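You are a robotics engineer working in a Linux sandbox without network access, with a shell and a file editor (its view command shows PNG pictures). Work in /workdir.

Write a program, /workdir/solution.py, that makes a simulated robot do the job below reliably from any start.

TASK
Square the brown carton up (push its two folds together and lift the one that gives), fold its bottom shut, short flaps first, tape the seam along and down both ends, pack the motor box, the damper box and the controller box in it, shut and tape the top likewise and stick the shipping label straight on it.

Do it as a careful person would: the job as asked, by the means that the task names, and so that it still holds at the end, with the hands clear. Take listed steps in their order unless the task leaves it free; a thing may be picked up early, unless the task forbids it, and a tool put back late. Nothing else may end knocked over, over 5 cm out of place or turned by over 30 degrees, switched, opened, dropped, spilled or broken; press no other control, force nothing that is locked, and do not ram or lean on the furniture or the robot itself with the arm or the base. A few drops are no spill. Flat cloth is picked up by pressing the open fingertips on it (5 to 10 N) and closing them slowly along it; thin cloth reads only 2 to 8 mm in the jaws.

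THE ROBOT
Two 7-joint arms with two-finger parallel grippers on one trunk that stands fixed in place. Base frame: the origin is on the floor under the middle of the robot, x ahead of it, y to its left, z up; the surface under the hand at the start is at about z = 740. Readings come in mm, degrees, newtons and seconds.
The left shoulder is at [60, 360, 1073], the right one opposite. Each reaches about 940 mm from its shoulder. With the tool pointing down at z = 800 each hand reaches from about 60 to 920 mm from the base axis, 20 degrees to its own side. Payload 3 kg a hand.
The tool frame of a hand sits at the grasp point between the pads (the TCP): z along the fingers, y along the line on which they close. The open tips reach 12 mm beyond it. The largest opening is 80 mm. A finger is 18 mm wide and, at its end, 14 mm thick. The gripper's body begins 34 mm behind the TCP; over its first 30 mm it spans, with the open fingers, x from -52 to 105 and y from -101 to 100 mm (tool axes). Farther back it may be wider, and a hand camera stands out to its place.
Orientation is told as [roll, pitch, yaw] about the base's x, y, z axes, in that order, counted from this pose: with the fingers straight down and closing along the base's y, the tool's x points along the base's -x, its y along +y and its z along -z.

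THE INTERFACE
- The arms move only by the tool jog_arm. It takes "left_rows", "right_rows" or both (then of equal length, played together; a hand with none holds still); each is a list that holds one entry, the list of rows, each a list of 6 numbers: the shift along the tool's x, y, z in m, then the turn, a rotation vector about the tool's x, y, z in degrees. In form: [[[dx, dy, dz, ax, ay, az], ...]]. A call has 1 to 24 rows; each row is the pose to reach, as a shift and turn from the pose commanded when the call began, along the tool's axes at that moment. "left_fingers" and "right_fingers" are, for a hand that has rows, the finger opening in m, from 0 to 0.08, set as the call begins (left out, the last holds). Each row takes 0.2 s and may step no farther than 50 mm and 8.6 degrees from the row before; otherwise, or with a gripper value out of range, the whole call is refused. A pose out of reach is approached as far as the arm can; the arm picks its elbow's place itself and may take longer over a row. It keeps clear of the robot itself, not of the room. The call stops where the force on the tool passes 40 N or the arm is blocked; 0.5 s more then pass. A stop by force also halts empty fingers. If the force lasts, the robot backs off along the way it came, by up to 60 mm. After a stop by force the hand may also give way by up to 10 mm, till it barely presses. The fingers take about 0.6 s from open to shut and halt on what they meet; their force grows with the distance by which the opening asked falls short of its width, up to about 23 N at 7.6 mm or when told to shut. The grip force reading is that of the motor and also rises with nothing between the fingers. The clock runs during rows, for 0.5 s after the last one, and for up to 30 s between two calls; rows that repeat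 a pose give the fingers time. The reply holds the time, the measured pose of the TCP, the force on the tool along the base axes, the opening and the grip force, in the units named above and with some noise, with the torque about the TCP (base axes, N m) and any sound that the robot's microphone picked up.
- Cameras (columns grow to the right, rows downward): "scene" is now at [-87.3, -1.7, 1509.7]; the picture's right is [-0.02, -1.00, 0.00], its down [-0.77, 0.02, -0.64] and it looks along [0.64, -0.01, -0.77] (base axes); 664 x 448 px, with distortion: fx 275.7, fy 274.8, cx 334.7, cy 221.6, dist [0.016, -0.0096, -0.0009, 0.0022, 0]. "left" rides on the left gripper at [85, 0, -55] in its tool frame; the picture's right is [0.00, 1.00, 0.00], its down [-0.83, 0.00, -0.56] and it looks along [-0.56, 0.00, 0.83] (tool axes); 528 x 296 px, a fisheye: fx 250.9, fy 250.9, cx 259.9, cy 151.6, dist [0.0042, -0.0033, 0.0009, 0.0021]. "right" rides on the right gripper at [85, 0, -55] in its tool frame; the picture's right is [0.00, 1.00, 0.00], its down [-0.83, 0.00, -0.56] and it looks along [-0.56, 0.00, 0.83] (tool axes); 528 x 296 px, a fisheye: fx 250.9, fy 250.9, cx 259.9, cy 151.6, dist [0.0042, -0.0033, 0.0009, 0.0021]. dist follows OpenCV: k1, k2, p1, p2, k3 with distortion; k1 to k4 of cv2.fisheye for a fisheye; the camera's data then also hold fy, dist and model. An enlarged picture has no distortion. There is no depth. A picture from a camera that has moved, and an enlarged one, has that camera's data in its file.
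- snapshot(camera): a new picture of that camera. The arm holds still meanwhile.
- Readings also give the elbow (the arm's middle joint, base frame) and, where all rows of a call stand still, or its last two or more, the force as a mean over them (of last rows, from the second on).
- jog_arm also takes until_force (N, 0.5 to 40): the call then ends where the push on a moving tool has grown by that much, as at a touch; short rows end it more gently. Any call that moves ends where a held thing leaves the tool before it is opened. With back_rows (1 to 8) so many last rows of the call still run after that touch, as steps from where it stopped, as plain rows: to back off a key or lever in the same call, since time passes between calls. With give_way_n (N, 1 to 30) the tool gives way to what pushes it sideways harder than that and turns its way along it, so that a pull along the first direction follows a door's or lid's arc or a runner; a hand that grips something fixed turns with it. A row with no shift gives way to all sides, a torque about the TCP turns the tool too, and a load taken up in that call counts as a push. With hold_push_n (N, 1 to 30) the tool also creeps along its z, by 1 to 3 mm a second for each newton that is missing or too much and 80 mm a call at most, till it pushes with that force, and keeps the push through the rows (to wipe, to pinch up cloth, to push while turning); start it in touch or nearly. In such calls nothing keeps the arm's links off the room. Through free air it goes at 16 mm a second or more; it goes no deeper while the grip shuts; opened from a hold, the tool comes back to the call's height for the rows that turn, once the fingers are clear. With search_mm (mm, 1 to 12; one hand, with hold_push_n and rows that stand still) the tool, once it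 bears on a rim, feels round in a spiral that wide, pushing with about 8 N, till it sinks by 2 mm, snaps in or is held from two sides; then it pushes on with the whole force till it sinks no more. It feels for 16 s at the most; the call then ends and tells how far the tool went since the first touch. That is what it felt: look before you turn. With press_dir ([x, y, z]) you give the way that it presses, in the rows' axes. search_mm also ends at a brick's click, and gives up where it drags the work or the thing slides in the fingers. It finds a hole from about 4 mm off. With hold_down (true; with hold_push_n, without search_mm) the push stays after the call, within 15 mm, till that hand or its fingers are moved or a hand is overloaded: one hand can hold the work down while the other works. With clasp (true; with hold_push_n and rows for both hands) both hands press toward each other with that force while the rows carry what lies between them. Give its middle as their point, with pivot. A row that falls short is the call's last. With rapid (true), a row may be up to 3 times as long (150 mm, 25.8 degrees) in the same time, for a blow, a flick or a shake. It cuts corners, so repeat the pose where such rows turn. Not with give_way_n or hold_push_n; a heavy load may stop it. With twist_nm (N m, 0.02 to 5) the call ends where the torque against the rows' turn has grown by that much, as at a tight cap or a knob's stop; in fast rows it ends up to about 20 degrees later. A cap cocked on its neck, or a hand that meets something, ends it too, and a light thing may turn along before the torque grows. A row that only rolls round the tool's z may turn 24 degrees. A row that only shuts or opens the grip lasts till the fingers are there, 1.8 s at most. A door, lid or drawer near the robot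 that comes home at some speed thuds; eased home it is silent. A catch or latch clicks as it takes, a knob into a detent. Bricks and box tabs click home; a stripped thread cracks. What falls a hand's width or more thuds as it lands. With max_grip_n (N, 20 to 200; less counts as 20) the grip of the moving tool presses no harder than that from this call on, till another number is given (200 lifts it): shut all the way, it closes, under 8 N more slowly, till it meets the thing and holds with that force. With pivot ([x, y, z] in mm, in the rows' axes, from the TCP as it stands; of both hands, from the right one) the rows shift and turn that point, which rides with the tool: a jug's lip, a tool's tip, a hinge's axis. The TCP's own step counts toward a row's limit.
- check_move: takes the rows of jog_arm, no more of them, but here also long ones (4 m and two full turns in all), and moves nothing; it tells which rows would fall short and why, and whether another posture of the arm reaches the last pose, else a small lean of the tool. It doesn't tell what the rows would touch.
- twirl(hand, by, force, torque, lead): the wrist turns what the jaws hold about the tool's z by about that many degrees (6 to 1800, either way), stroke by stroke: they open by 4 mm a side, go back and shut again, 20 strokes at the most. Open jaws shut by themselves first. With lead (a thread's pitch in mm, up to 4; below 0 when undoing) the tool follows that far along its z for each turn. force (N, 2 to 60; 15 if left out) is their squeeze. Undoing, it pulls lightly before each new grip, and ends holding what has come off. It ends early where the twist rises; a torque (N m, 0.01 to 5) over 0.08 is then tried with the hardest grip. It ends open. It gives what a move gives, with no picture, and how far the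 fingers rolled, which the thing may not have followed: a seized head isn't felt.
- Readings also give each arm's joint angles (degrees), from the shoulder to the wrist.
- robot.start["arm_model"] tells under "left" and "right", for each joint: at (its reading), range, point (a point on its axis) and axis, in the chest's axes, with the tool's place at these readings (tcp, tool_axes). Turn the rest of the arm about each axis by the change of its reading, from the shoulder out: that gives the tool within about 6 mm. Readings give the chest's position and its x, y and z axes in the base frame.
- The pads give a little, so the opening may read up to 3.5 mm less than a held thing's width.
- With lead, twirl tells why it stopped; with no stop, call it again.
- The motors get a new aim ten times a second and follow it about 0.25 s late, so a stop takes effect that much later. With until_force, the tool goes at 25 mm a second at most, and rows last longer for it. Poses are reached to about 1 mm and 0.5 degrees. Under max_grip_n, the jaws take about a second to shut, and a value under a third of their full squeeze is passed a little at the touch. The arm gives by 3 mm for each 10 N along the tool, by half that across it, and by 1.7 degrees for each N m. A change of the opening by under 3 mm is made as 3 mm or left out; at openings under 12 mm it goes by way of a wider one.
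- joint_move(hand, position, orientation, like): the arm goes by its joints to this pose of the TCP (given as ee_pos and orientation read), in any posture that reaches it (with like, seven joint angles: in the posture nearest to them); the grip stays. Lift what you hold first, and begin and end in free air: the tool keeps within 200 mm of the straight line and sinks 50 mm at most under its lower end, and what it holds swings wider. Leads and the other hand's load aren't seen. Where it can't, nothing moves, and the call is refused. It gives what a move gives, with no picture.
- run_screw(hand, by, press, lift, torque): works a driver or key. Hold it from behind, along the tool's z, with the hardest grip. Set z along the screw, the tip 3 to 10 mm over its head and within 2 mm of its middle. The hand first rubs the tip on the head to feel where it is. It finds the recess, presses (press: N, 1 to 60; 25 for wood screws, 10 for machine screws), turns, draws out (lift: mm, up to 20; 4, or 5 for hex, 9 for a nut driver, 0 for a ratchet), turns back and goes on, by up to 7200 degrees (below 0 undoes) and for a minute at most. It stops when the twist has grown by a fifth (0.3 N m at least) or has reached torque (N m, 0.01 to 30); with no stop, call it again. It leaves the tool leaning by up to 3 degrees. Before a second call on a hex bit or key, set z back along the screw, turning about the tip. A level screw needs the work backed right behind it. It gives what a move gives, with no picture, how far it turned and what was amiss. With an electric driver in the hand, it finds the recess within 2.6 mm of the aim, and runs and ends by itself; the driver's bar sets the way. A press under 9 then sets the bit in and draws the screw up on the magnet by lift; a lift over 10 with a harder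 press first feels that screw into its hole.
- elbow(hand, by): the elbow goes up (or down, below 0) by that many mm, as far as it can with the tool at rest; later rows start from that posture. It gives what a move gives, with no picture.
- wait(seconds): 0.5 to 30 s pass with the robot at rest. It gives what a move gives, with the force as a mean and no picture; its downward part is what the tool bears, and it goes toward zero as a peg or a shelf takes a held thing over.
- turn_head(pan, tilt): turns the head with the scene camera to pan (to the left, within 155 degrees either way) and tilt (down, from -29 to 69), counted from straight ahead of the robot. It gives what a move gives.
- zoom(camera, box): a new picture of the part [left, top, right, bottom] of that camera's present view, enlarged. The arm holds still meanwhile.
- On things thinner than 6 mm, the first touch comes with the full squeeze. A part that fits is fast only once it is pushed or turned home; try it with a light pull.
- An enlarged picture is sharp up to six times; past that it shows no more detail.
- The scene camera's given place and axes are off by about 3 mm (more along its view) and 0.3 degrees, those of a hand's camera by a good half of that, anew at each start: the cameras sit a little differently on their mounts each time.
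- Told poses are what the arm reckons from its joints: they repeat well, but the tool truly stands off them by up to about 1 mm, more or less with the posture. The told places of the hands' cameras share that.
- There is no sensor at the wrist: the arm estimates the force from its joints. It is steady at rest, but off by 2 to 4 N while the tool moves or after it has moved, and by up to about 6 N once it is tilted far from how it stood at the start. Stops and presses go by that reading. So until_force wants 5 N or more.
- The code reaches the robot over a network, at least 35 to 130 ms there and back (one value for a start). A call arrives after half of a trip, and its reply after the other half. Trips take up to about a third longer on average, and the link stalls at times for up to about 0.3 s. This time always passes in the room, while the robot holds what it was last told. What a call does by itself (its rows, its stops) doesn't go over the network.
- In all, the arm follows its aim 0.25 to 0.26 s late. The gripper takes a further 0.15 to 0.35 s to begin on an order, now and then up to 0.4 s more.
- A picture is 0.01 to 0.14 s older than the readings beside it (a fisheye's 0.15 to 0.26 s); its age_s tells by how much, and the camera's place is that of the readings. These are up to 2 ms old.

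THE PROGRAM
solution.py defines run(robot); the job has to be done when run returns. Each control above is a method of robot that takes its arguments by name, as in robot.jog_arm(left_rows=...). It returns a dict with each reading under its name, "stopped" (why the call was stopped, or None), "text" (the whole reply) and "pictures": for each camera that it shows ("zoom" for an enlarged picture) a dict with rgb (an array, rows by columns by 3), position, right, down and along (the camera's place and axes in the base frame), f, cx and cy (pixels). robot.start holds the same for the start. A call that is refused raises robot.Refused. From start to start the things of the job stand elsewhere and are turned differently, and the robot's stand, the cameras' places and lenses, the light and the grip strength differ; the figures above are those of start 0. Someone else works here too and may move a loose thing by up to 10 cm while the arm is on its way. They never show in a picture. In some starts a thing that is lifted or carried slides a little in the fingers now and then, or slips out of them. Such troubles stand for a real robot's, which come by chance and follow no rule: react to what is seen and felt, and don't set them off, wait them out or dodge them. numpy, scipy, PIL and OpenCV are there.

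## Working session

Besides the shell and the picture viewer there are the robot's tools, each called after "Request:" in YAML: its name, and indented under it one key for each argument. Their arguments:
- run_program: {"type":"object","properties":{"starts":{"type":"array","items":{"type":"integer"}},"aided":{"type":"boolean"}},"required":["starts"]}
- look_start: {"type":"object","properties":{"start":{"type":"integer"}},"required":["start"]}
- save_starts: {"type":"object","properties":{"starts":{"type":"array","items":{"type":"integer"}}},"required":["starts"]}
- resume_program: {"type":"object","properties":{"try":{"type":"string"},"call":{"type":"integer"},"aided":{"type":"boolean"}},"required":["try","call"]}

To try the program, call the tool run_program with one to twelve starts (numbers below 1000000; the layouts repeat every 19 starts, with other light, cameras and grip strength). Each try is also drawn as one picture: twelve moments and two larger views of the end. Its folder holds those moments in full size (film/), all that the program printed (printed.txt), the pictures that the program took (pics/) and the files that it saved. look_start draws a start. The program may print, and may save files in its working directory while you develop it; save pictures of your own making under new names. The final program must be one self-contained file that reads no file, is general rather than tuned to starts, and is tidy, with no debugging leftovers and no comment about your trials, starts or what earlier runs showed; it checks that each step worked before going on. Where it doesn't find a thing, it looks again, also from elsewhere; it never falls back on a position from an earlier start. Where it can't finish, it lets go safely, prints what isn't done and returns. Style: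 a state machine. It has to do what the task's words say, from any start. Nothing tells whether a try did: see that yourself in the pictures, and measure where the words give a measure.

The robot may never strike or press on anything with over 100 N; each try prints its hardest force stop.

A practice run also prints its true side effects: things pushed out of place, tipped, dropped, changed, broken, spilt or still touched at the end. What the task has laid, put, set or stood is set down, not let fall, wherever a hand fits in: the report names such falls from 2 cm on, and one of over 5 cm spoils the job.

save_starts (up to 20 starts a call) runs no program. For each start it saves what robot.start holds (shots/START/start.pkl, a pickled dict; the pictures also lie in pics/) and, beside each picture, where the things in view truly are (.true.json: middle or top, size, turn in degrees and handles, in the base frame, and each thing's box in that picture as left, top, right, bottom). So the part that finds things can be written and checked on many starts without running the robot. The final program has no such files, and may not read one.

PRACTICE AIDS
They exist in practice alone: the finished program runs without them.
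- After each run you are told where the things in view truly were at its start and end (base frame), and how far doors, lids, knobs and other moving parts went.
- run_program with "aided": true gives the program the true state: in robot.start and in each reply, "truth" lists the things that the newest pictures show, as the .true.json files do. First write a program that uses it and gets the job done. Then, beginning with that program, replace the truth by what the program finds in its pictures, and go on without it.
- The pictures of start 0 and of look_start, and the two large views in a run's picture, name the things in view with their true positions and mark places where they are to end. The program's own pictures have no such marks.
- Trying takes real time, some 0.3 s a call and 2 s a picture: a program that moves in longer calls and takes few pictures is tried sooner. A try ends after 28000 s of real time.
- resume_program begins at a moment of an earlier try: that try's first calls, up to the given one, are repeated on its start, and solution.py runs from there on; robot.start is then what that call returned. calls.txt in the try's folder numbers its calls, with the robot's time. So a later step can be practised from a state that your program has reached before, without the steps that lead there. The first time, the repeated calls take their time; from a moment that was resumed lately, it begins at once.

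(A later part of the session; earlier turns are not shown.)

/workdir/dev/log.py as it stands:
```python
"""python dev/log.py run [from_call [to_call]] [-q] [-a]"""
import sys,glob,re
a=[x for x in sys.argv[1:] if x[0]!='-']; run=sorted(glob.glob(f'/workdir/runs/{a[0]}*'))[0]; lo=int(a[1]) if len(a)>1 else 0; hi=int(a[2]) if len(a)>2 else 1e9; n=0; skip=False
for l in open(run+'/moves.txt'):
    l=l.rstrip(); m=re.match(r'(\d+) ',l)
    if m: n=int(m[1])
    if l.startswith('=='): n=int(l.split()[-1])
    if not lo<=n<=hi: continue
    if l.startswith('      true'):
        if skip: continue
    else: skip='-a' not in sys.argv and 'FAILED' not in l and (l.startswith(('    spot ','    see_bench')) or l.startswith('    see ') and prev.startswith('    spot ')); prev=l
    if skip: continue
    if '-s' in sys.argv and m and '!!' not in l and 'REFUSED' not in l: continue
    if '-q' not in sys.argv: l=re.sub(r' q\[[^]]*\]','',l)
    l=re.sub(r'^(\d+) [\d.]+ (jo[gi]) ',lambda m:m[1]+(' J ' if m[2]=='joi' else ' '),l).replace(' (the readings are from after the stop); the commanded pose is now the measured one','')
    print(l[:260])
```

View /workdir/tmp/m.png

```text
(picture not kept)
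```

```bash
cd /workdir; python dev/log.py 081_start39 -a | grep -B3 -A12 "!! stopped\|left the tool" | grep -v "spot [td]\|spot ship" | cut -c1-185 | head -64
```

```text
59 J slide_carton:1453 approach:1226 | l [399,-30,1012] F[1,-2,1] w80
60 slide_carton:1454 | l [398,-30,774] F[1,-2,1] w0 | r [467,-285,777] F[-2,0,1] w0
63 slide_carton:1455 | l [399,-30,761] F[0,3,10] w0 | r [467,-286,765] F[-5,-3,12] w0
66 slide_carton:1457 | l [401,-31,762] F[-1,0,6] w0 | r [473,-286,765] F[-9,-2,15] w0 !! stopped in row 3 (right hand): the force on the tool passed its limit at 40 N
67 let_go:1858 let_go:1260 | l [402,-30,761] F[2,0,3] w20
68 let_go:1858 rise:1242 | l [401,-31,1012] F[0,-2,-1] w20
69 let_go:1858 let_go:1260 | r [474,-286,764] F[0,-2,3] w20
70 let_go:1858 rise:1242 | r [473,-286,1012] F[-1,-1,0] w20
71 J let_go:1858 let_go:1260 | l [390,600,1120] F[2,-3,3] w20
72 J let_go:1858 let_go:1260 | r [431,-499,1120] F[-2,-4,1] w20
== survey 72
    spot_carton  C(429.2 -104.6 -85.0 lying 2 0 0 0 0) 1.3s
      true C(433.0 -109.0 -85.0 lying 2.0 0 0 0 0)
      true G(592.0 -467.0 3.0)
--
267 pack:1685 take_box:1341 | r [384,262,782] F[-1,-1,1] w80
268 pack:1685 take_box:1342 | r [384,262,782] F[-1,-1,1] w56
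      held motor bo [0, 0, 20] yaw -45.0 tilt 0 c [391.0, 254.0, 765.0] z [740.0, 790.0]
270 pack:1691 | r [457,-8,984] F[-2,0,1] w0 !! heard: thud / stopped in row 18 (right hand): the held thing left the tool; the commanded pose is now the measured one
271 let_go:1858 let_go:1260 | r [457,-8,984] F[-2,-1,1] w20
272 let_go:1858 rise:1242 | r [457,-8,1020] F[0,-1,0] w20
273 J let_go:1858 let_go:1260 | r [430,-500,1119] F[-1,0,-3] w20
== survey 273
    spot_carton  C(497.4 -156.3 8.0 upright 92.8 -37.5 -37.5 0 0) 0.3s
      true C(499.0 -159.5 8.0 upright 92.5 -39.0 -39.3 0.2 -0.0)
      true G(591.0 -463.0 5.0)
      true L(674.0 153.0 197.0 75.0)
    spot motor box B(441.6 38.2 -1.2 56 56 50 0) 0.2s
      true B(433.0 37.0 -92.0 56 56 50 0)
--
505 J stick_label:1737 | r [430,-500,1120] F[-1,-1,0] w30
506 stick_label:1738 | l [443,-137,870] F[2,-2,1] w0
507 stick_label:1740 | l [492,-146,870] F[3,-1,-1] w0
508 stick_label:1740 | l [511,-83,861] F[1,-2,0] w0 !! stopped in row 13 (left hand): the force on the tool passed its limit at 40 N
509 let_go:1858 let_go:1260 | l [511,-83,861] F[0,-3,0] w20
510 let_go:1858 rise:1242 | l [511,-84,1021] F[1,-2,0] w20
511 J let_go:1858 let_go:1260 | l [390,600,1120] F[1,-3,0] w20
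== survey 511
    spot_carton  C(497.8 -157.6 19.4 upright 93.2 81.0 86.0 90 90) 0.3s
      true C(500.0 -159.5 20.0 upright 92.4 90.4 90.3 93.6 92.3)
      true G(591.0 -462.0 5.0)
      true L(484.0 -124.0 380.0 105.0)
513 J survey:1424 view:1275 | r [511,-305,1125] F[-1,-2,-1] w30
514 J survey:1424 view:1275 | l [472,-11,1125] F[-1,-3,1] w20
```

```bash
cd /workdir; wc -l src/*; cat src/a_geometry.py src/b_kinematics.py
```

```text
   93 src/a_geometry.py
   60 src/b_kinematics.py
  205 src/c_things.py
  194 src/d_poses.py
  104 src/e_arms.py
  163 src/f_plans.py
  286 src/g_eyes.py
  644 src/h_job.py
 1749 total
"""Square up, shut, tape, pack and label a carton with two arms.

Lengths are in mm and angles in degrees, in the base frame. A pose is a pair (position, rotation
matrix) of a hand's tool frame.
"""
from collections import Counter
from dataclasses import dataclass, field, replace
from itertools import product

import cv2
import numpy as np
from scipy.optimize import least_squares
from scipy.spatial.transform import Rotation

X, Y, Z = np.eye(3)
HANDS = ("left", "right")
SIDE = {"left": 1, "right": -1}
OTHER = {"left": "right", "right": "left"}
TABLE = 740.0


class Trouble(Exception):
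    """A step did not go as it should."""


# ---------------------------------------------------------------- geometry

def sin(angle):
    return np.sin(np.radians(angle))


def cos(angle):
    return np.cos(np.radians(angle))


def wrap(angle, period=360):
    return (angle + period / 2) % period - period / 2


def unit(vector):
    return np.asarray(vector, float) / np.linalg.norm(vector)


def heading(angle):
    return np.array([cos(angle), sin(angle), 0.0])


def bearing(vector):
    return np.degrees(np.arctan2(vector[1], vector[0]))


def turn(axis, angle):
    return Rotation.from_rotvec(unit(axis) * angle, degrees=True).as_matrix()


def frame(fingers, camera):
    """Tool axes with the fingers along one direction and the camera towards the other."""
    z = unit(fingers)
    x = unit(camera - z * (camera @ z))
    return np.column_stack([x, np.cross(z, x), z])


def pitched(side, lean=0):
    """Fingers down, camera towards `side`, the hand leaning that way."""
    return frame(-Z * cos(lean) - side * sin(lean), side * cos(lean) - Z * sin(lean))


def rolled(side, lean=0):
    """Fingers down, jaws along `side`, the hand leaning that way, camera to the right of it."""
    return frame(-Z * cos(lean) - side * sin(lean), np.cross(side, Z))


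def placed(point, axes, spot):
    """The pose that puts a spot of the tool on a point."""
    return point - axes @ np.asarray(spot, float), axes


def touching(point, axes, normal):
    """The pose in which the rounded fingertips touch a surface at a point between them."""
    return placed(point + normal * (4 + 5 * abs(normal @ axes[:, 0])), axes, (0, 0, 8))


def shifted(pose, shift):
    return pose[0] + shift, pose[1]


def between(a, b, share):
    rotation = Rotation.from_matrix(a[1].T @ b[1]).as_rotvec()
    return a[0] + (b[0] - a[0]) * share, a[1] @ Rotation.from_rotvec(rotation * share).as_matrix()


def grid(xs, ys, zs):
    return np.array(list(product(xs, ys, zs)), float)


# ---------------------------------------------------------------- kinematics

SHOULDER = {"left": np.array([60.0, 360, 1073]), "right": np.array([60.0, -360, 1073])}
GOOD_RANGE = np.array([[-120, 120], [-99, 99], [-140, 140], [25, 174], [-164, 164], [-10, 179],
                       [-209, 119]])
UPPER_ARM, FOREARM, WRIST = np.array([82.5, 0, 316]), np.array([-82.5, 0, 384]), np.array([-88, 0, 207])


def about(axis, angles):
    return Rotation.from_rotvec(np.outer(angles, axis)).as_matrix()


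def postures(hand, pose):
    """Joint angles that reach a pose, with a mark each: far from the limits, elbow up."""
    mirror = np.diag([1, -SIDE[hand], 1])
    q7 = np.radians(np.arange(-208, 119, 2.0))
    flange = mirror @ pose[1] @ mirror @ about(Z, -q7)
    span = mirror @ (SHOULDER[hand] - pose[0]) + flange @ WRIST
    upper, fore = np.linalg.norm(UPPER_ARM), np.linalg.norm(FOREARM)
    bend = ((span ** 2).sum(1) - upper ** 2 - fore ** 2) / (2 * upper * fore)
    q4 = np.arccos(np.clip(bend, -1, 1)) + np.arccos(316 / upper) + np.arccos(384 / fore)
    in_forearm = -about(Y, -q4) @ UPPER_ARM - FOREARM
    in_flange = np.einsum("nji,nj->ni", flange, span)
    rise = in_forearm[:, 2] / np.hypot(in_flange[:, 0], in_flange[:, 2])
    reached = (np.abs(bend) < 1) & (np.abs(rise) < 1)
    joints, marks = [], []
    for branch in (1, -1):
        q6 = np.arctan2(-in_flange[:, 0], in_flange[:, 2]) + branch * np.arccos(np.clip(rise, -1, 1))
        tipped = np.einsum("nij,nj->ni", about(Y, q6), in_flange)
        q5 = np.arctan2(in_forearm[:, 1], in_forearm[:, 0]) - np.arctan2(tipped[:, 1], tipped[:, 0])
        arm = flange @ about(Y, -q6) @ about(Z, -q5) @ about(Y, -q4)
        line = span / np.linalg.norm(span, axis=1, keepdims=True)
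        elbow = arm @ UPPER_ARM
        swivel = np.degrees(np.arctan2((elbow * np.cross(Z, line)).sum(1),
                                       elbow[:, 2] - (elbow * line).sum(1) * line[:, 2]))
        for sign in (1, -1):
            q = np.degrees(np.column_stack([
                np.arctan2(sign * arm[:, 1, 2], sign * arm[:, 0, 2]),
                sign * np.arccos(np.clip(arm[:, 2, 2], -1, 1)),
                np.arctan2(sign * arm[:, 2, 1], -sign * arm[:, 2, 0]), q4, q5, q6, q7]))
            q[:, 4:6] = wrap(q[:, 4:6])
            margin = np.minimum(q - GOOD_RANGE[:, 0], GOOD_RANGE[:, 1] - q).min(1)
            mark = np.minimum(margin, 45) - 0.006 * (swivel - 10) ** 2 - 0.03 * np.abs(q[:, 2])
            joints.append(q[reached])
            marks.append(mark[reached])
    return np.vstack(joints), np.concatenate(marks)


def comfort(hand, *poses):
    """How easily an arm takes up the hardest of some poses; below 0 it may not."""
    return min(postures(hand, pose)[1].max(initial=-100) for pose in poses)


def best_posture(hand, pose):
    joints, marks = postures(hand, pose)
    if not len(marks):
        raise Trouble(f"the {hand} arm cannot reach there")
    return joints[marks.argmax()]
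```

```bash
cd /workdir; cat src/c_things.py src/d_poses.py
```

```text
# ---------------------------------------------------------------- things

@dataclass(frozen=True)
class Thing:
    """Something on the table. Its own axes are e, along its yaw, and n, to the left of that."""
    x: float
    y: float
    yaw: float

    @property
    def e(self):
        return heading(self.yaw)

    @property
    def n(self):
        return heading(self.yaw + 90)

    def at(self, along=0, across=0, up=0):
        return np.array([self.x, self.y, TABLE + up]) + along * self.e + across * self.n

    def spread(self, points):
        """Points given in the thing's own axes, in the base frame."""
        return self.at() + points @ np.array([self.e, self.n, Z])

    def part(self, along, across, *size):
        return Block(*self.at(along, across)[:2], self.yaw, *size)

    def moved(self, shift):
        return replace(self, x=self.x + shift[0], y=self.y + shift[1])

    def offset(self, other):
        return np.hypot(self.x - other.x, self.y - other.y)

    def toward(self, other, share):
        return replace(self, x=self.x + (other.x - self.x) * share, y=self.y + (other.y - self.y) * share,
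                       yaw=self.yaw + (other.yaw - self.yaw) * share)


@dataclass(frozen=True)
class Block(Thing):
    length: float
    width: float
    height: float
    base: float = 0

    def solids(self):
        return [self.spread(grid((-self.length / 2, self.length / 2), (-self.width / 2, self.width / 2),
                                 (self.base, self.base + self.height)))]

    def blocks(self):
        return [self]

    def quarter_turns(self):
        """The same block, told with its axes in each of the four directions."""
        sizes = [(self.length, self.width), (self.width, self.length)] * 2
        return [replace(self, yaw=wrap(self.yaw + 90 * turns), length=length, width=width)
                for turns, (length, width) in enumerate(sizes)]

    def points(self):
        """Points all over its footprint, on the table and at the height to which it is lifted."""
        shares = np.linspace(-0.5, 0.5, 5)
        return self.spread(grid(shares * self.length, shares * self.width, (0, 75)))

    def distance(self, points):
        """How near some points come. Heights are known well, so a gap in height counts double."""
        local = (points - self.at()) @ np.array([self.e, self.n, Z]).T
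        outside = (np.abs(local) - (self.length / 2, self.width / 2, self.base + self.height)) * (1, 1, 2)
        if self.base:
            outside[:, 2] = np.maximum(outside[:, 2], self.base - local[:, 2])
        return (np.linalg.norm(np.maximum(outside, 0), axis=1) + np.minimum(outside.max(1), 0)).min()


@dataclass(frozen=True)
class Gun(Thing):
    """The tape gun on its side; e runs from the handle to the roller."""

    def solids(self):
        """Its red parts: the handle and the hub of the roll."""
        hub = [36 * X + 10 * Y + 55 * Z + 38 * heading(angle) for angle in range(0, 360, 20)]
        return [self.spread(grid((-152, -26), (-29, -7), (12, 46))), self.spread(np.array(hub))]

    def blocks(self):
        return [self.part(-89, -18, 126, 24, 48), self.part(36, 10, 106, 106, 58),
                self.part(110, -30, 90, 66, 58)]


@dataclass(frozen=True)
class Label(Thing):
    """The shipping label on its feeder; e points to the end that stands free."""
    up: float = 75

    def solids(self):
        return [self.spread(grid((-57, 57), (-38, 38), (self.up,)))]

    def blocks(self):
        return [self.part(-26, 0, 118, 120, 75), self.part(0, 0, 114, 76, 16, 60)]


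LYING, BOTTOM_UP, ON_END, UPRIGHT = "lying", "bottom up", "on end", "upright"
LONG, SHORT, CARD, FLAP = 220.0, 150.5, 3.5, 75.0
LONG_HINGE, SHORT_HINGE = 51.3, 47.5


@dataclass(frozen=True)
class Carton(Thing):
    """The carton. Lying, x and y are the middle of the wall it lies on; else those of its outline.

    shear is the angle between its walls; the flap angles are those of the upper flaps, left,
    right, near and far, counted inward from straight up.
    """
    stance: str
    shear: float = 90
    left: float = 0
    right: float = 0
    near: float = 0
    far: float = 0

    @property
    def rim(self):
        """Height of the upper long flaps' hinges."""
        return 2 * LONG_HINGE + (FLAP if self.stance == BOTTOM_UP else 1)

    @property
    def outline(self):
        """Length along e and height of the carton with one end shut and the other open."""
        size = LONG + 2 * CARD, 2 * LONG_HINGE + 1 + FLAP
        return size[::-1] if self.stance == ON_END else size

    def solids(self):
        """The corners of its walls and flaps."""
        slant = heading(self.shear) * SHORT / 2
        lower = 90 if self.stance == UPRIGHT else 0
        panels = []
        for middle, along, size, hinge, upper in (
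                (slant, -X, LONG, LONG_HINGE, self.left), (-slant, X, LONG, LONG_HINGE, self.right),
                (-X * LONG / 2, -unit(slant), SHORT, SHORT_HINGE, self.near),
                (X * LONG / 2, unit(slant), SHORT, SHORT_HINGE, self.far)):
            out = np.cross(along, Z)
            middle = middle + out * CARD / 2
            panels.append(middle + grid((-.5, .5), (-.5, .5), (-1, 1)) @ [along * size, out * CARD, Z * hinge])
            for end, angle in ((Z, upper), (-Z, lower)):
                axes = [along * (size - 3), (out * cos(angle) + end * sin(angle)) * CARD,
                        (end * cos(angle) - out * sin(angle)) * FLAP]
                panels.append(middle + end * hinge + grid((-.5, .5), (-.5, .5), (0, 1)) @ axes)
        panels = np.array(panels)
        if self.stance == LYING:
            panels = (panels + slant + CARD * Y) @ [X, Z, -Y]
        elif self.stance == ON_END:
            panels = panels @ [-Z, Y, X] + (FLAP / 2 - 0.5, 0, LONG / 2 + CARD)
        else:
            panels = panels + Z * (self.rim - LONG_HINGE)
        return list(self.spread(panels))

    def points(self):
        """Points all over its walls and flaps."""
        weights = np.array([np.kron(np.kron([a, 1 - a], [.5, .5]), [b, 1 - b])
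                            for a in np.linspace(0, 1, 7) for b in (0, .5, 1)])
        return np.vstack(weights @ np.array(self.solids()))

    def blocks(self):
        corners = (np.vstack(self.solids()) - self.at()) @ np.array([self.e, self.n, Z]).T
        low, high = corners.min(0), corners.max(0)
        return [self.part(*(low + high)[:2] / 2, *(high - low)[:2], high[2])]


BOX_SIZES = {"motor box": (56, 56, 50), "damper box": (70, 45, 35), "controller box": (90, 52, 30)}


@dataclass(frozen=True)
class Bench:
    """The free part of the table: its front and left edges, and the foot of the leaflet at its back."""
    front: float
    left: float
    leaflet: Block

    def holds(self, box):
        x, y, _ = box.points().T
        return x.min() > self.front + 10 and y.min() > self.left - 895 and y.max() < self.left

    def blocks(self):
        slope = [self.leaflet.part(100 + 0.64 * (height - 54), 0, 200, self.leaflet.width, height)
                 for height in range(54, 271, 54)]
        columns = [Block(*SHOULDER[hand][:2], 0, 230, 230, 600) for hand in HANDS]
        return slope + columns + [Block(self.front + 300, self.left + 210, 0, 600, 400, 45)]


HAND_BODY = np.vstack([
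    grid((-20, 20), np.linspace(-101, 101, 9), (-34,)),
    grid((-30, 30), np.linspace(-98, 98, 9), (-70, -100)),
    grid((-52,), (-13, 13), (-45, -85)),
    [(x, y, z) for y in (-14, 14) for x, z in ((50, -58), (75, -58), (95, -45), (110, -65), (88, -80))],
    [(52 * cos(a), 52 * sin(a), z) for a in range(0, 360, 45) for z in (-110, -160, -210, -260)]])


def hand_points(pose, opening=80):
    half = opening / 2
    fingers = np.vstack([grid((-9, 9), (-half - 14, -half, half, half + 14), (12, 0)),
                         grid((-10, 10), (-half - 24, half + 24), (-20,))])
    return pose[0] + np.vstack([HAND_BODY, fingers]) @ pose[1].T


def clearance(points, things):
    return min((block.distance(points) for thing in things for block in thing.blocks()), default=999)


# ---------------------------------------------------------------- where the hands go

def pressing_pose(carton, spot, camera, up=0):
    """Shut fingertips on the flat carton, to slide it."""
    return placed(carton.at(*spot, 10.5 + spot[0] / 100 + up), pitched(heading(carton.yaw + camera)), (0, 0, 12))


RAKE = 20


def raking_pose(box, lean, aside, gap=0, back=0):
    """Fingertips behind a box, to push it along its e; the hand leans over it."""
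    point = box.at(-box.length / 2 - gap, aside, box.height)
    return placed(point, pitched(-box.e, -lean), (-9, 0, back - 6 + lean / 9))


def backing_pose(carton, shear, back=0, up=0):
    """The left fingertips behind the lying carton's left fold, leaning away as the wall comes up."""
    lean = np.interp(shear, (32, 60), (0, 22))
    point = carton.at(-LONG / 2 - 1 - back, 0, 2 + up + 18 * sin(lean))
    return placed(point, pitched(-carton.e, lean), (-9, 0, 12))


def raising_pose(carton, shear, push=0, up=0):
    """One right finger behind the right fold and, once that is up, the other on the upper wall."""
    depth = np.interp(shear, (2, 15, 30, 60, 78, 100, 135), (-3.7, -3, 1, 7.5, 12.5, 13.5, 15))
    along = LONG / 2 + SHORT * cos(shear) + CARD * sin(shear) + depth * max(-0.18, -cos(shear) / sin(shear))
    height = CARD + SHORT * sin(shear) - CARD * cos(shear) - depth
    return placed(carton.at(along - push, 0, height + up), rolled(carton.e, 10), (0, -40, 12))


def lifting_pose(carton, back=0):
    """The left jaws round the upper flap on the near side of the lying carton."""
    point = carton.at(SHORT * cos(carton.shear), -107, 1.5 * CARD + SHORT * sin(carton.shear))
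    return placed(point, frame(heading(carton.yaw + 75), -carton.e), (0, 0, back))


def tipping_way(carton, shift, swing, site):
    """The left hand's way with the lying carton: up, tipped while it shifts and swings, and down on a site."""
    point, axes = lifting_pose(carton)
    middle = carton.at(SHORT / 2 * cos(carton.shear), 0, CARD + SHORT / 2 * sin(carton.shear))
    start, end = Thing(*middle[:2], carton.yaw), Thing(*(middle[:2] + shift), carton.yaw + swing)
    keys = ([(start, 110, 0)] + [(start.toward(end, pitch / 65), 168, pitch) for pitch in (15, 40, 65)]
            + [(end, 145, 90), (site, 140, 90), (site, LONG_HINGE + FLAP, 90)])
    return [placed(place.at(up=height), turn(place.e, -pitch) @ turn(Z, place.yaw - carton.yaw) @ axes,
                   axes.T @ (middle - point)) for place, height, pitch in keys]


def pinching_pose(carton, back=0):
    """The left jaws round the left long flap, from above."""
    flap = Z * cos(carton.left) - carton.n * sin(carton.left)
    axes = frame(carton.e * sin(15) - flap * cos(15), -carton.e)
    return placed(carton.at(-10, 77, carton.rim) + 56 * flap, axes, (0, 0, back))


def short_flap_pose(carton, hand, angle, radius, lean=15, gap=0):
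    """A hand's inner finger on the outside of its short flap."""
    out = -SIDE[hand] * carton.e
    point = (carton.at(up=carton.rim - 4) + out * LONG / 2 + radius * (Z * cos(angle) - out * sin(angle))
             + (7.75 + gap) * (out * cos(angle) + Z * sin(angle)))
    return placed(point, rolled(out, lean), (0, 47, 6))


def long_flap_pose(carton, hand, angle, radius=None):
    """A hand's fingertips on the outside of its long flap."""
    out = SIDE[hand] * carton.n
    radius = radius or np.interp(angle, (35, 50, 70, 86), (58, 52, 42, 38))
    normal = out * cos(angle) + Z * sin(angle)
    point = carton.at(up=carton.rim) + 77 * out + radius * (Z * cos(angle) - out * sin(angle))
    return touching(point + normal * CARD / 2, pitched(out, np.interp(angle, (-60, 0), (50, 35))), normal)


def spreading_pose(carton, hand, angle, radius, gap=0):
    """A hand's fingertips on the inside of its long flap, which stands out by `angle`."""
    out = SIDE[hand] * carton.n
    normal = Z * sin(angle) - out * cos(angle)
    point = carton.at(up=carton.rim) + 75 * out + radius * (Z * cos(angle) + out * sin(angle))
    return touching(point + gap * normal, pitched(out, 22), normal)


def seam_holding_pose(carton, up):
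    """The left fingertips on both long flaps near the close end of the seam."""
    axes = pitched(heading(carton.yaw + 140), 35)
    return placed(carton.at(-65, 0, carton.rim + up), axes, (7.3, 0, 11.3))


def side_holding_pose(carton, up, out=0):
    """The left fingertips on the carton's left edge, clear of the tape."""
    return placed(carton.at(30, 64 + out, carton.rim + up), pitched(carton.n, 35), (7.3, 0, 11.3))


ROLLER = np.array([-183.5, -32, 0])


def gun_grip(gun):
    return gun.at(-42, -18, 29), pitched(-gun.e)


def taping_pose(carton, along, up, tilt=0, roller=ROLLER):
    """The right hand with the gun's roller at a place in the plane of the seam."""
    axes = frame(carton.n, Z * cos(tilt) - carton.e * sin(tilt))
    return placed(carton.at(along, 0, carton.rim + up), axes, roller)


def clasping_pose(carton, hand, roll, lift, gap):
    """A hand's fingertips on its side wall, the carton rolled away from the robot by `roll`."""
    length, height = carton.outline
    along, up = (-3, 25) if carton.stance == ON_END else (-30, 40)
    out, rolling = SIDE[hand] * carton.n, turn(carton.n, roll)
    middle = carton.at(up=(height * cos(roll) + length * sin(roll)) / 2 + lift)
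    point = middle + rolling @ (along * carton.e + up * Z) + out * (SHORT / 2 + CARD + gap)
    camera = rolling @ -carton.e
    return touching(point, turn(np.cross(out, camera), roll / 8) @ frame(-out, camera), out)


def box_grips(box, lean=0, along=0, dip=10):
    """The ways to take a box across its width, camera up; each with the box as seen that way."""
    return [(box_grip(turned, lean, along, dip), turned) for turned in box.quarter_turns() if turned.width == box.width]


def box_grip(box, lean=0, along=0, dip=10):
    return box.at(along, 0, box.base + box.height - dip), pitched(box.e, -lean)


@dataclass(frozen=True)
class Berth:
    """Where a box goes in the carton, and the hold on it that keeps the hand off the walls."""
    across: float
    base: float
    sidestep: float
    hold: tuple


BERTHS = {"motor box": Berth(-42, 5, 0, (30, -8, 7)),
          "damper box": Berth(24, 7, 8, (18, 25, 4)),
          "controller box": Berth(-25, 55, 0, (20, -5, 7))}


def packed_box(carton, name):
    berth = BERTHS[name]
    return Block(*carton.at(0, berth.across)[:2], carton.yaw - 90, *BOX_SIZES[name], berth.base)


def packing_way(name, box, carton):
    """The right hand's way with a box: up, and round to over the carton."""
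    hold = BERTHS[name].hold
    grip, goal = box_grip(box, *hold), box_grip(packed_box(carton, name), *hold)
    height = carton.at(up=carton.rim + FLAP + 16 + box.height)[2]
    lifted = shifted(grip, Z * (height - grip[0][2]))
    return [lifted] + swinging("right", lifted, (np.array([carton.x, carton.y, height]), goal[1]))


@dataclass(frozen=True)
class Pinch:
    """How the right hand takes the label: its pitch, its camera's side and its slew in the label's plane."""
    pitch: float
    side: int
    slew: float


def peeling_pose(label, pinch, out, up):
    """The jaws above and below the label's free end."""
    axes = frame(-label.e * cos(pinch.pitch) - Z * sin(pinch.pitch), pinch.side * label.n)
    return label.at(out, 0, label.up + up), axes @ turn(Y, -pinch.side * pinch.slew)


def laying_pose(label, pinch, out, up):
    """The jaws that hold the label by one end, `out` from where its other end is to lie."""
    return peeling_pose(label, replace(pinch, pitch=55), out - 57, up)


def dabbing_pose(label, along, across, up):
    """The left fingertips on the label, leaning away from the right hand."""
    return touching(label.at(along, across, label.up + up), pitched(heading(label.yaw + 135), 37), Z)


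def viewing_pose(point, distance, azimuth):
    """A hand with its camera looking down at a point from one side."""
    side = heading(azimuth)
    return placed(point + distance * (side * cos(57) + Z * sin(57)), pitched(side, 8), (85, 0, -55))


def swinging(hand, start, end):
    """Poses from one to the other, turning the way round that the wrist can."""
    def wrist_yaw(pose):
        middle = bearing(pose[0] - SHOULDER[hand]) + 135 * SIDE[hand]
        return middle + wrap(bearing(pose[1][:, 0]) - middle)

    angle = wrist_yaw(end) - wrist_yaw(start)
    unturned = end[0], turn(Z, -angle) @ end[1]
    steps = [(between(start, unturned, share), share) for share in (0.25, 0.5, 0.75, 1)]
    return [(point, turn(Z, angle * share) @ axes) for (point, axes), share in steps]
```

```bash
cd /workdir; cat src/e_arms.py
```

```text
# ---------------------------------------------------------------- moving

GIVE = 0.3
WARY = {"until_force": 14}
FINGERS_DOWN = np.diag([-1.0, 1, -1])
REST = {"left": (np.array([390.0, 600, 1120]), pitched(heading(150))),
        "right": (np.array([430.0, -500, 1120]), pitched(heading(-135)))}


class Slip(Trouble):
    """What a hand held has left it."""


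class Arms:
    """Both arms, moved by poses in the base frame."""

    def __init__(self, robot):
        self.robot = robot
        self.reading = robot.start
        self.aim = {hand: self.pose(hand) for hand in HANDS}

    def pose(self, hand):
        axes = Rotation.from_euler("xyz", self.reading[f"{hand}_orientation"], degrees=True).as_matrix()
        return np.array(self.reading[f"{hand}_ee_pos"], float), axes @ FINGERS_DOWN

    def force(self, hand):
        return np.array(self.reading[f"{hand}_wrist_force"], float)

    def width(self, hand):
        return self.reading[f"{hand}_grip_width"]

    def settle(self, reply, aims):
        """Take in a move's reply; raise if the move did not get through."""
        self.reading = reply
        self.aim.update(aims)
        astray = "out of reach" in reply["text"] and any(
            np.linalg.norm(self.pose(hand)[0] - aim[0]) > 8 for hand, aim in aims.items())
        if reply["stopped"] or astray:
            self.aim.update({hand: self.pose(hand) for hand in aims})
            reason = reply["stopped"] or "a pose was out of reach"
            raise Slip(reason) if "left the tool" in reason else Trouble(reason)

    def glide(self, step=40, swing=7, grip=None, mode=(), **ways):
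        """Take one hand, or both in step, through poses: at most `step` and `swing` a row."""
        paths = {hand: [self.aim[hand]] for hand in ways}
        for goals in zip(*ways.values()):
            legs = [(hand, paths[hand][-1], goal) for hand, goal in zip(ways, goals)]
            rows = int(np.ceil(max(max(1, np.linalg.norm(b[0] - a[0]) / step,
                                       np.degrees(Rotation.from_matrix(a[1].T @ b[1]).magnitude()) / swing)
                                   for _, a, b in legs)))
            for hand, a, b in legs:
                paths[hand] += [between(a, b, (row + 1) / rows) for row in range(rows)]
        for first in range(1, len(paths[next(iter(ways))]), 24):
            call, aims = dict(mode), {}
            for hand, path in paths.items():
                (origin, axes), poses = self.aim[hand], path[first:first + 24]
                call[f"{hand}_rows"] = [[
                    (axes.T @ (point - origin) / 1000).tolist()
                    + Rotation.from_matrix(axes.T @ turned).as_rotvec(degrees=True).tolist()
                    for point, turned in poses]]
                if grip is not None and first == 1:
                    call[f"{hand}_fingers"] = float(grip) / 1000
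                aims[hand] = poses[-1]
            self.settle(self.robot.jog_arm(**call), aims)

    def move(self, hand, *poses, **how):
        self.glide(**{hand: poses}, **how)

    def press(self, hand, force, *poses, **how):
        """Go through poses, creeping along the fingers so as to press with a force."""
        self.move(hand, *poses, mode={"hold_push_n": force}, **how)
        point, axes = self.aim[hand]
        creep = (self.pose(hand)[0] - point - GIVE * self.force(hand)) @ axes[:, 2]
        self.aim[hand] = point + creep * axes[:, 2], axes

    def move_both(self, pose_of, thing, *keys, **how):
        """Both hands through the poses that pose_of(thing, hand, *key) gives."""
        self.glide(**{hand: [pose_of(thing, hand, *key) for key in keys] for hand in HANDS}, **how)

    def shift(self, hand, *shifts, **how):
        self.move(hand, *[shifted(self.aim[hand], shift) for shift in shifts], **how)

    def grip(self, hand, opening):
        self.move(hand, *[self.aim[hand]] * 3, grip=opening)
        return self.width(hand)

    def travel(self, hand, poses, then=None):
        """Go through free air to the first of some poses that has a way, in the posture for the pose to come."""
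        for pose in poses:
            angles = Rotation.from_matrix(pose[1] @ FINGERS_DOWN).as_euler("xyz", degrees=True)
            try:
                reply = self.robot.joint_move(hand=hand, position=pose[0].tolist(), orientation=angles.tolist(),
                                              like=best_posture(hand, then or pose).tolist())
            except self.robot.Refused:
                continue
            return self.settle(reply, {hand: pose})
        raise Trouble(f"the {hand} arm finds no way there")

    def rest(self, *hands):
        for hand in hands:
            if np.linalg.norm(self.aim[hand][0] - REST[hand][0]) > 1:
                self.travel(hand, [REST[hand]])
```

```bash
cd /workdir; cat src/f_plans.py; sed -n 1,150p src/g_eyes.py
```

```text
# ---------------------------------------------------------------- choosing places

@dataclass
class Plan:
    """The telling poses of a piece of work, and the shapes that the carton takes in it."""
    moves: list
    shapes: list = field(default_factory=list)
    opening: float = 80
    margin: float = 25

    def points(self):
        return np.vstack([hand_points(pose, self.opening) for _, pose in self.moves]
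                         + [shape.points() for shape in self.shapes])

    def rating(self, things, to_beat=-np.inf):
        """Above 0 the work can be done; at 40 the joints are at ease and the margin is kept."""
        rating = 40 * min(1, clearance(self.points(), things) / self.margin)
        for hand, pose in self.moves:
            if rating <= to_beat:
                break
            rating = min(rating, comfort(hand, pose))
        return rating


def choose(options, plan_of, things, cost=lambda option: 0):
    """The option whose rating less its cost is highest, and that rating."""
    best, best_rating, best_score = None, -np.inf, -np.inf
    for option in sorted(options, key=cost):
        if 40 - cost(option) <= best_score:
            break
        rating = plan_of(option).rating(things, best_score + cost(option))
        if rating - cost(option) > best_score:
            best, best_rating, best_score = option, rating, rating - cost(option)
    return best, best_rating


def squaring_plan(carton):
    square = replace(carton, shear=85)
    moves = ([("right", raising_pose(carton, shear, push)) for shear, push in ((2, -14), (45, 0), (135, 0))]
             + [("left", backing_pose(carton, shear, 10)) for shear in (2, 90)]
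             + [("left", lifting_pose(square, back)) for back in (0, 50)])
    return Plan(moves, [replace(carton, shear=shear) for shear in (2, 90, 115, 138)])


def folding_plan(site):
    cartons = replace(site, stance=BOTTOM_UP), replace(site, stance=UPRIGHT)
    moves = [(hand, short_flap_pose(carton, hand, *key))
             for carton in cartons for hand in HANDS for key in ((0, 100, 15, 20), (100, 52, 25))]
    return Plan(moves + [("left", pinching_pose(carton, 50)) for carton in cartons], list(cartons))


def rolled_site(site, stance):
    return replace(site, stance=stance, yaw=min(site.yaw, 8))


def packing_carton(site):
    return replace(rolled_site(site, UPRIGHT), left=-40, right=-40)


def working_plan(site):
    """Taping, turning over and packing, which all happen at one place."""
    first, second = replace(site, stance=BOTTOM_UP), replace(site, stance=UPRIGHT)
    on_end, opened = rolled_site(site, ON_END), replace(rolled_site(site, UPRIGHT), left=-80, right=-80)
    moves = []
    for carton in (second, first):
        moves += [("right", taping_pose(carton, *key)) for key in
                  ((-160, -40, 45), (-120, 8, 50), (150, 35), (135, -50))]
        moves += [("left", pose) for pose in
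                  (seam_holding_pose(carton, 0), side_holding_pose(carton, 0), pinching_pose(carton, 50))]
    for hand in HANDS:
        moves += [(hand, clasping_pose(carton, hand, roll, *key)) for key in ((0, 10), (20, 50))
                  for carton, roll in ((first, 0), (rolled_site(site, BOTTOM_UP), 90), (on_end, 0), (on_end, 90))]
        moves += [(hand, long_flap_pose(first, hand, 86)), (hand, long_flap_pose(opened, hand, -62)),
                  (hand, spreading_pose(opened, hand, 80, 55))]
    moves += [("left", pinching_pose(replace(first, yaw=-45), 50))]
    return Plan(moves, [opened, on_end] + [replace(first, yaw=yaw) for yaw in (site.yaw, -10, -35, -60)])


def choose_sites(carton, bench, things):
    """Where to square the carton, where to tape it, and how to turn it for its short flaps."""
    options = [Carton(x, y, yaw, BOTTOM_UP) for x in np.arange(bench.front + 145, 680, 20)
               for y in range(-280, -60, 20) for yaw in (5, 10, 15, 20, 25)]
    taping, taping_rating = choose(options, working_plan, things, lambda site: 0.02 * (site.y + 280))
    folding, folding_rating = choose([replace(taping, yaw=yaw) for yaw in (-35, -45, -55, -65, -75)],
                                     folding_plan, things, lambda site: -0.1 * site.yaw)
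    options = [replace(carton, x=x, y=y, yaw=yaw) for x in np.arange(bench.front + 100, 680, 20)
               for y in range(-320, 20, 20) for yaw in (-105, -95, -85, -75)]
    squaring, squaring_rating = choose(
        options + [carton], squaring_plan, things,
        lambda site: 0.02 * (site.y + 320) + 0.02 * site.offset(carton) + 0.2 * abs(site.yaw - carton.yaw)
        + 8 * (site is not carton))
    if min(taping_rating, folding_rating, squaring_rating) < -5:
        raise Trouble("there is no room to work on the table")
    return squaring, folding, taping


def choose_pressing(hand, way, things, spots):
    """Where on the flat carton a hand best presses to slide it, and how it is turned; and a rating."""
    def plan(option):
        return Plan([(hand, pressing_pose(carton, *option)) for carton in way], opening=0, margin=20)

    return choose(list(product(spots, range(0, 360, 30))), plan, things, lambda option: 5 * spots.index(option[0]))


def choose_tipping(carton, site, things):
    def plan(option):
        return Plan([("left", pose) for pose in tipping_way(carton, *option, site)[1:5]], opening=0, margin=40)

    options = product(product((0, -40, -80), (0, 30, 60)), (0, 20, 40))
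    option, _ = choose(options, plan, things, lambda option: 0.1 * np.hypot(*option[0]) + 0.1 * option[1])
    return tipping_way(carton, *option, site)


def taking_plan(hand, pose, box):
    return Plan([(hand, shifted(pose, lift * Z)) for lift in (0, 45, 90)], opening=jaw_opening(box), margin=12)


def jaw_opening(box):
    return min(80, box.width + 22)


def packing_grip(name, box, carton, things):
    """The right hand's best hold on a box that is to be packed: the box turned to suit, and a rating."""
    def plan(grip):
        pose, turned = grip
        poses = [pose, shifted(pose, 95 * Z)] + packing_way(name, turned, carton)[:4]
        return Plan([("right", pose) for pose in poses], opening=jaw_opening(box), margin=12)

    (_, turned), rating = choose(box_grips(box, *BERTHS[name].hold), plan, things + [carton])
    return turned, rating


def choose_raking(box, bench, things):
    """The shortest push after which the jaws get at a box: the hand, its hold, the box before and after."""
    def jaw_room(goal):
        grips = [pose for pose, _ in box_grips(replace(box, x=goal.x, y=goal.y))]
        return max(clearance(hand_points(pose, jaw_opening(box)), things) for pose in grips)

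    pushes = [(start, start.moved(way * start.e)) for way in range(30, 160, 15) for start in box.quarter_turns()]
    pushes = [(start, goal) for start, goal in pushes if bench.holds(goal)
              and all(clearance(start.toward(goal, share).points(), things) > 8 * share for share in (0.3, 0.6, 1))]
    for start, goal in sorted(pushes, key=lambda push: -min(12, jaw_room(push[1]))):
        def plan(option):
            hand, hold = option
            poses = raking_pose(start, *hold, 4, 60), raking_pose(start, *hold, 4), raking_pose(goal, *hold)
            return Plan([(hand, pose) for pose in poses], opening=RAKE, margin=10)

        options = product(HANDS, product((0, 15, 30, 42), (0, 18, -18)))
        option, rating = choose(options, plan, things, lambda option: 0.1 * option[1][0] + 0.4 * abs(option[1][1]))
        if rating > 12:
            return *option, start, goal
    raise Trouble("a box is hemmed in")


def choose_pinch(label, things):
    def plan(pinch):
        keys = (48, 4), (90, 20), (48, 150)
        return Plan([("right", peeling_pose(label, pinch, *key)) for key in keys], opening=30, margin=15)

    options = [Pinch(pitch, *way) for pitch in (45, 52, 60) for way in ((1, 0), (-1, 0), (-1, 30))]
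    return choose(options, plan, things, lambda pinch: 0.8 * (pinch.pitch - 45) + 0.5 * pinch.slew)[0]


# ---------------------------------------------------------------- seeing

CAMERA_PLACE = np.array([85.0, 0, -55])
CAMERA_AXES = np.array([[0, 1, 0], [-0.827, 0, -0.562], [-0.562, 0, 0.827]])
CARTON, TAPE, GUN, LABEL = "carton", "tape", "tape gun", "shipping label"

# Hue, its tolerance and least strength, counted from the colour of the table.
TINTS = {CARTON: (-58, 11, 0.24), TAPE: (-60, 9, 0.6), GUN: (-8, 13, 0.5), "motor box": (133, 22, 0.25),
         "damper box": (-80, 10, 0.48), "controller box": (-143, 22, 0.33)}


class Lost(Trouble):
    """A thing is not where it was looked for."""


class View:
    """A picture without distortion, and where it was taken from."""

    def __init__(self, picture, table_tint=None):
        self.origin = np.array(picture["position"])
        self.axes = np.array([picture["right"], picture["down"], picture["along"]])
        self.f, self.centre = picture["f"], np.array([picture["cx"], picture["cy"]])
        levels = np.log(cv2.GaussianBlur(picture["rgb"].astype(np.float32), (0, 0), 0.8) + 4)
        self.light = levels[..., 1]
        self.pixels = np.dstack(np.indices(self.light.shape)[::-1])
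        tint = levels[..., [0, 2]] - levels[..., [1]]
        self.table_tint = self.find_table_tint(tint) if table_tint is None else table_tint
        red, blue = np.moveaxis(tint - self.table_tint, 2, 0)
        self.hue, self.strength = np.degrees(np.arctan2(blue, red)), np.hypot(red, blue)

    def find_table_tint(self, tint):
        """Of the greys at table height the table's is the bluest."""
        greys = tint[self.within((400, 800), (-600, 200)) & (np.abs(tint).max(2) < 0.3)]
        if len(greys) < 500:
            raise Lost("the table is not in view")
        blueness = greys[:, 1] - greys[:, 0]
        return np.median(greys[np.abs(blueness - np.percentile(blueness, 75)) < 0.04], axis=0)

    def project(self, points):
        rays = (points - self.origin) @ self.axes.T
        return rays[..., :2] / np.maximum(rays[..., 2:], 5) * self.f + self.centre

    def lift(self, pixels, up=0):
        """The points at a height over the table that pixels show."""
        rays = (pixels - self.centre) / self.f @ self.axes[:2] + self.axes[2]
        return self.origin + rays * (TABLE + up - self.origin[2]) / np.minimum(rays[..., 2:], -1e-3)

    def within(self, xs, ys, up=0):
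        x, y, _ = np.moveaxis(self.lift(self.pixels, up), 2, 0)
        return (x > xs[0]) & (x < xs[1]) & (y > ys[0]) & (y < ys[1])

    def scale(self, point):
        return self.f / ((point - self.origin) @ self.axes[2])

    def cover(self, solids):
        """The pixels that some convex solids would cover."""
        mask = np.zeros(self.light.shape, np.uint8)
        for solid in solids:
            cv2.fillConvexPoly(mask, cv2.convexHull((self.project(solid) * 16).astype(np.int32)), 1, shift=4)
        return mask

    def tinted(self, name):
        hue, tolerance, strength = TINTS[name]
        return (np.abs(wrap(self.hue - hue)) < tolerance) & (self.strength > strength)

    def table(self):
        return self.strength < 0.05

    def white(self):
        return (self.strength < 0.22) & (self.light > np.percentile(self.light[self.table()], 60) + 0.25)

    def clue(self, name, where=True):
        """For each pixel: 1 where it shows the thing, -1 where it does not, 0 where it may hide it."""
        if name == LABEL:
            return np.where(closed(self.white() & where, 5), 1, -1).astype(np.float32)
        own, plain = self.tinted(name), self.strength < TINTS[name][2]
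        own &= where
        if name in BOX_SIZES:
            own = filled(own & largest_patch(closed(opened(own, 2), self.f // 25)))
            plain |= self.tinted(CARTON)
        return np.where(own, 1, np.where(plain, -1, 0)).astype(np.float32)


def closed(mask, size):
    return cv2.morphologyEx(mask.astype(np.uint8), cv2.MORPH_CLOSE, np.ones((int(size),) * 2)) > 0


def opened(mask, size):
    return cv2.morphologyEx(mask.astype(np.uint8), cv2.MORPH_OPEN, np.ones((int(size),) * 2)) > 0


def largest_patch(mask):
    _, patches, stats, _ = cv2.connectedComponentsWithStats(mask.astype(np.uint8), connectivity=4)
    return patches == 1 + stats[1:, cv2.CC_STAT_AREA].argmax() if len(stats) > 1 else mask


def filled(mask):
    hull = np.zeros(mask.shape, np.uint8)
    if mask.any():
        cv2.fillConvexPoly(hull, cv2.convexHull(cv2.findNonZero(mask.astype(np.uint8))), 1)
    return hull > 0


class Fit:
    """Matches a thing's outline to the clues in some views."""

    def __init__(self, name, views, clues=None):
        self.name, self.views = name, views
        self.clues = [cv2.GaussianBlur(clue, (0, 0), 1.2) for clue in clues or [view.clue(name) for view in views]]

    def score(self, thing):
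        solids = thing.solids()
        return sum(float(cv2.multiply(clue, view.cover(solids), dtype=cv2.CV_32F).sum())
                   for view, clue in zip(self.views, self.clues))

    def improve(self, thing, steps, halvings):
        """Pattern search over some of a thing's fields."""
        best = self.score(thing)
        for scale in 0.5 ** np.arange(halvings + 1):
            for _ in range(12):
                before = best
                for (name, step), sign in product(steps.items(), (1, -1)):
                    trial = replace(thing, **{name: getattr(thing, name) + sign * step * scale})
                    score = self.score(trial)
                    if score > best + 2 * step * scale:
                        thing, best = trial, score
                if best == before:
                    break
        return thing

    def best(self, guesses, steps, halvings):
        rough = [self.improve(guess, steps, 1) for guess in guesses]
        return self.improve(max(rough, key=self.score), steps, halvings)

    def match(self, thing):
        """The share of the telling pixels in and near the outline that agree with it, in the worst view."""
        shares = []
        for view, clue in zip(self.views, self.clues):
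            cover = view.cover(thing.solids())
            near = cv2.dilate(cover, np.ones((3, 3)), iterations=int(np.sqrt(cover.sum()) / 12)) > cover
            inside = clue[cover > 0]
            agreed, against = (inside > 0.3).sum(), (inside < -0.3).sum() + (clue[near] > 0.3).sum()
            shares.append(agreed / max(agreed + against, 0.3 * cover.sum(), 1))
        return min(shares)

    def checked(self, thing, least):
        if self.match(thing) < least:
            raise Lost(f"the {self.name} is not to be seen")
```

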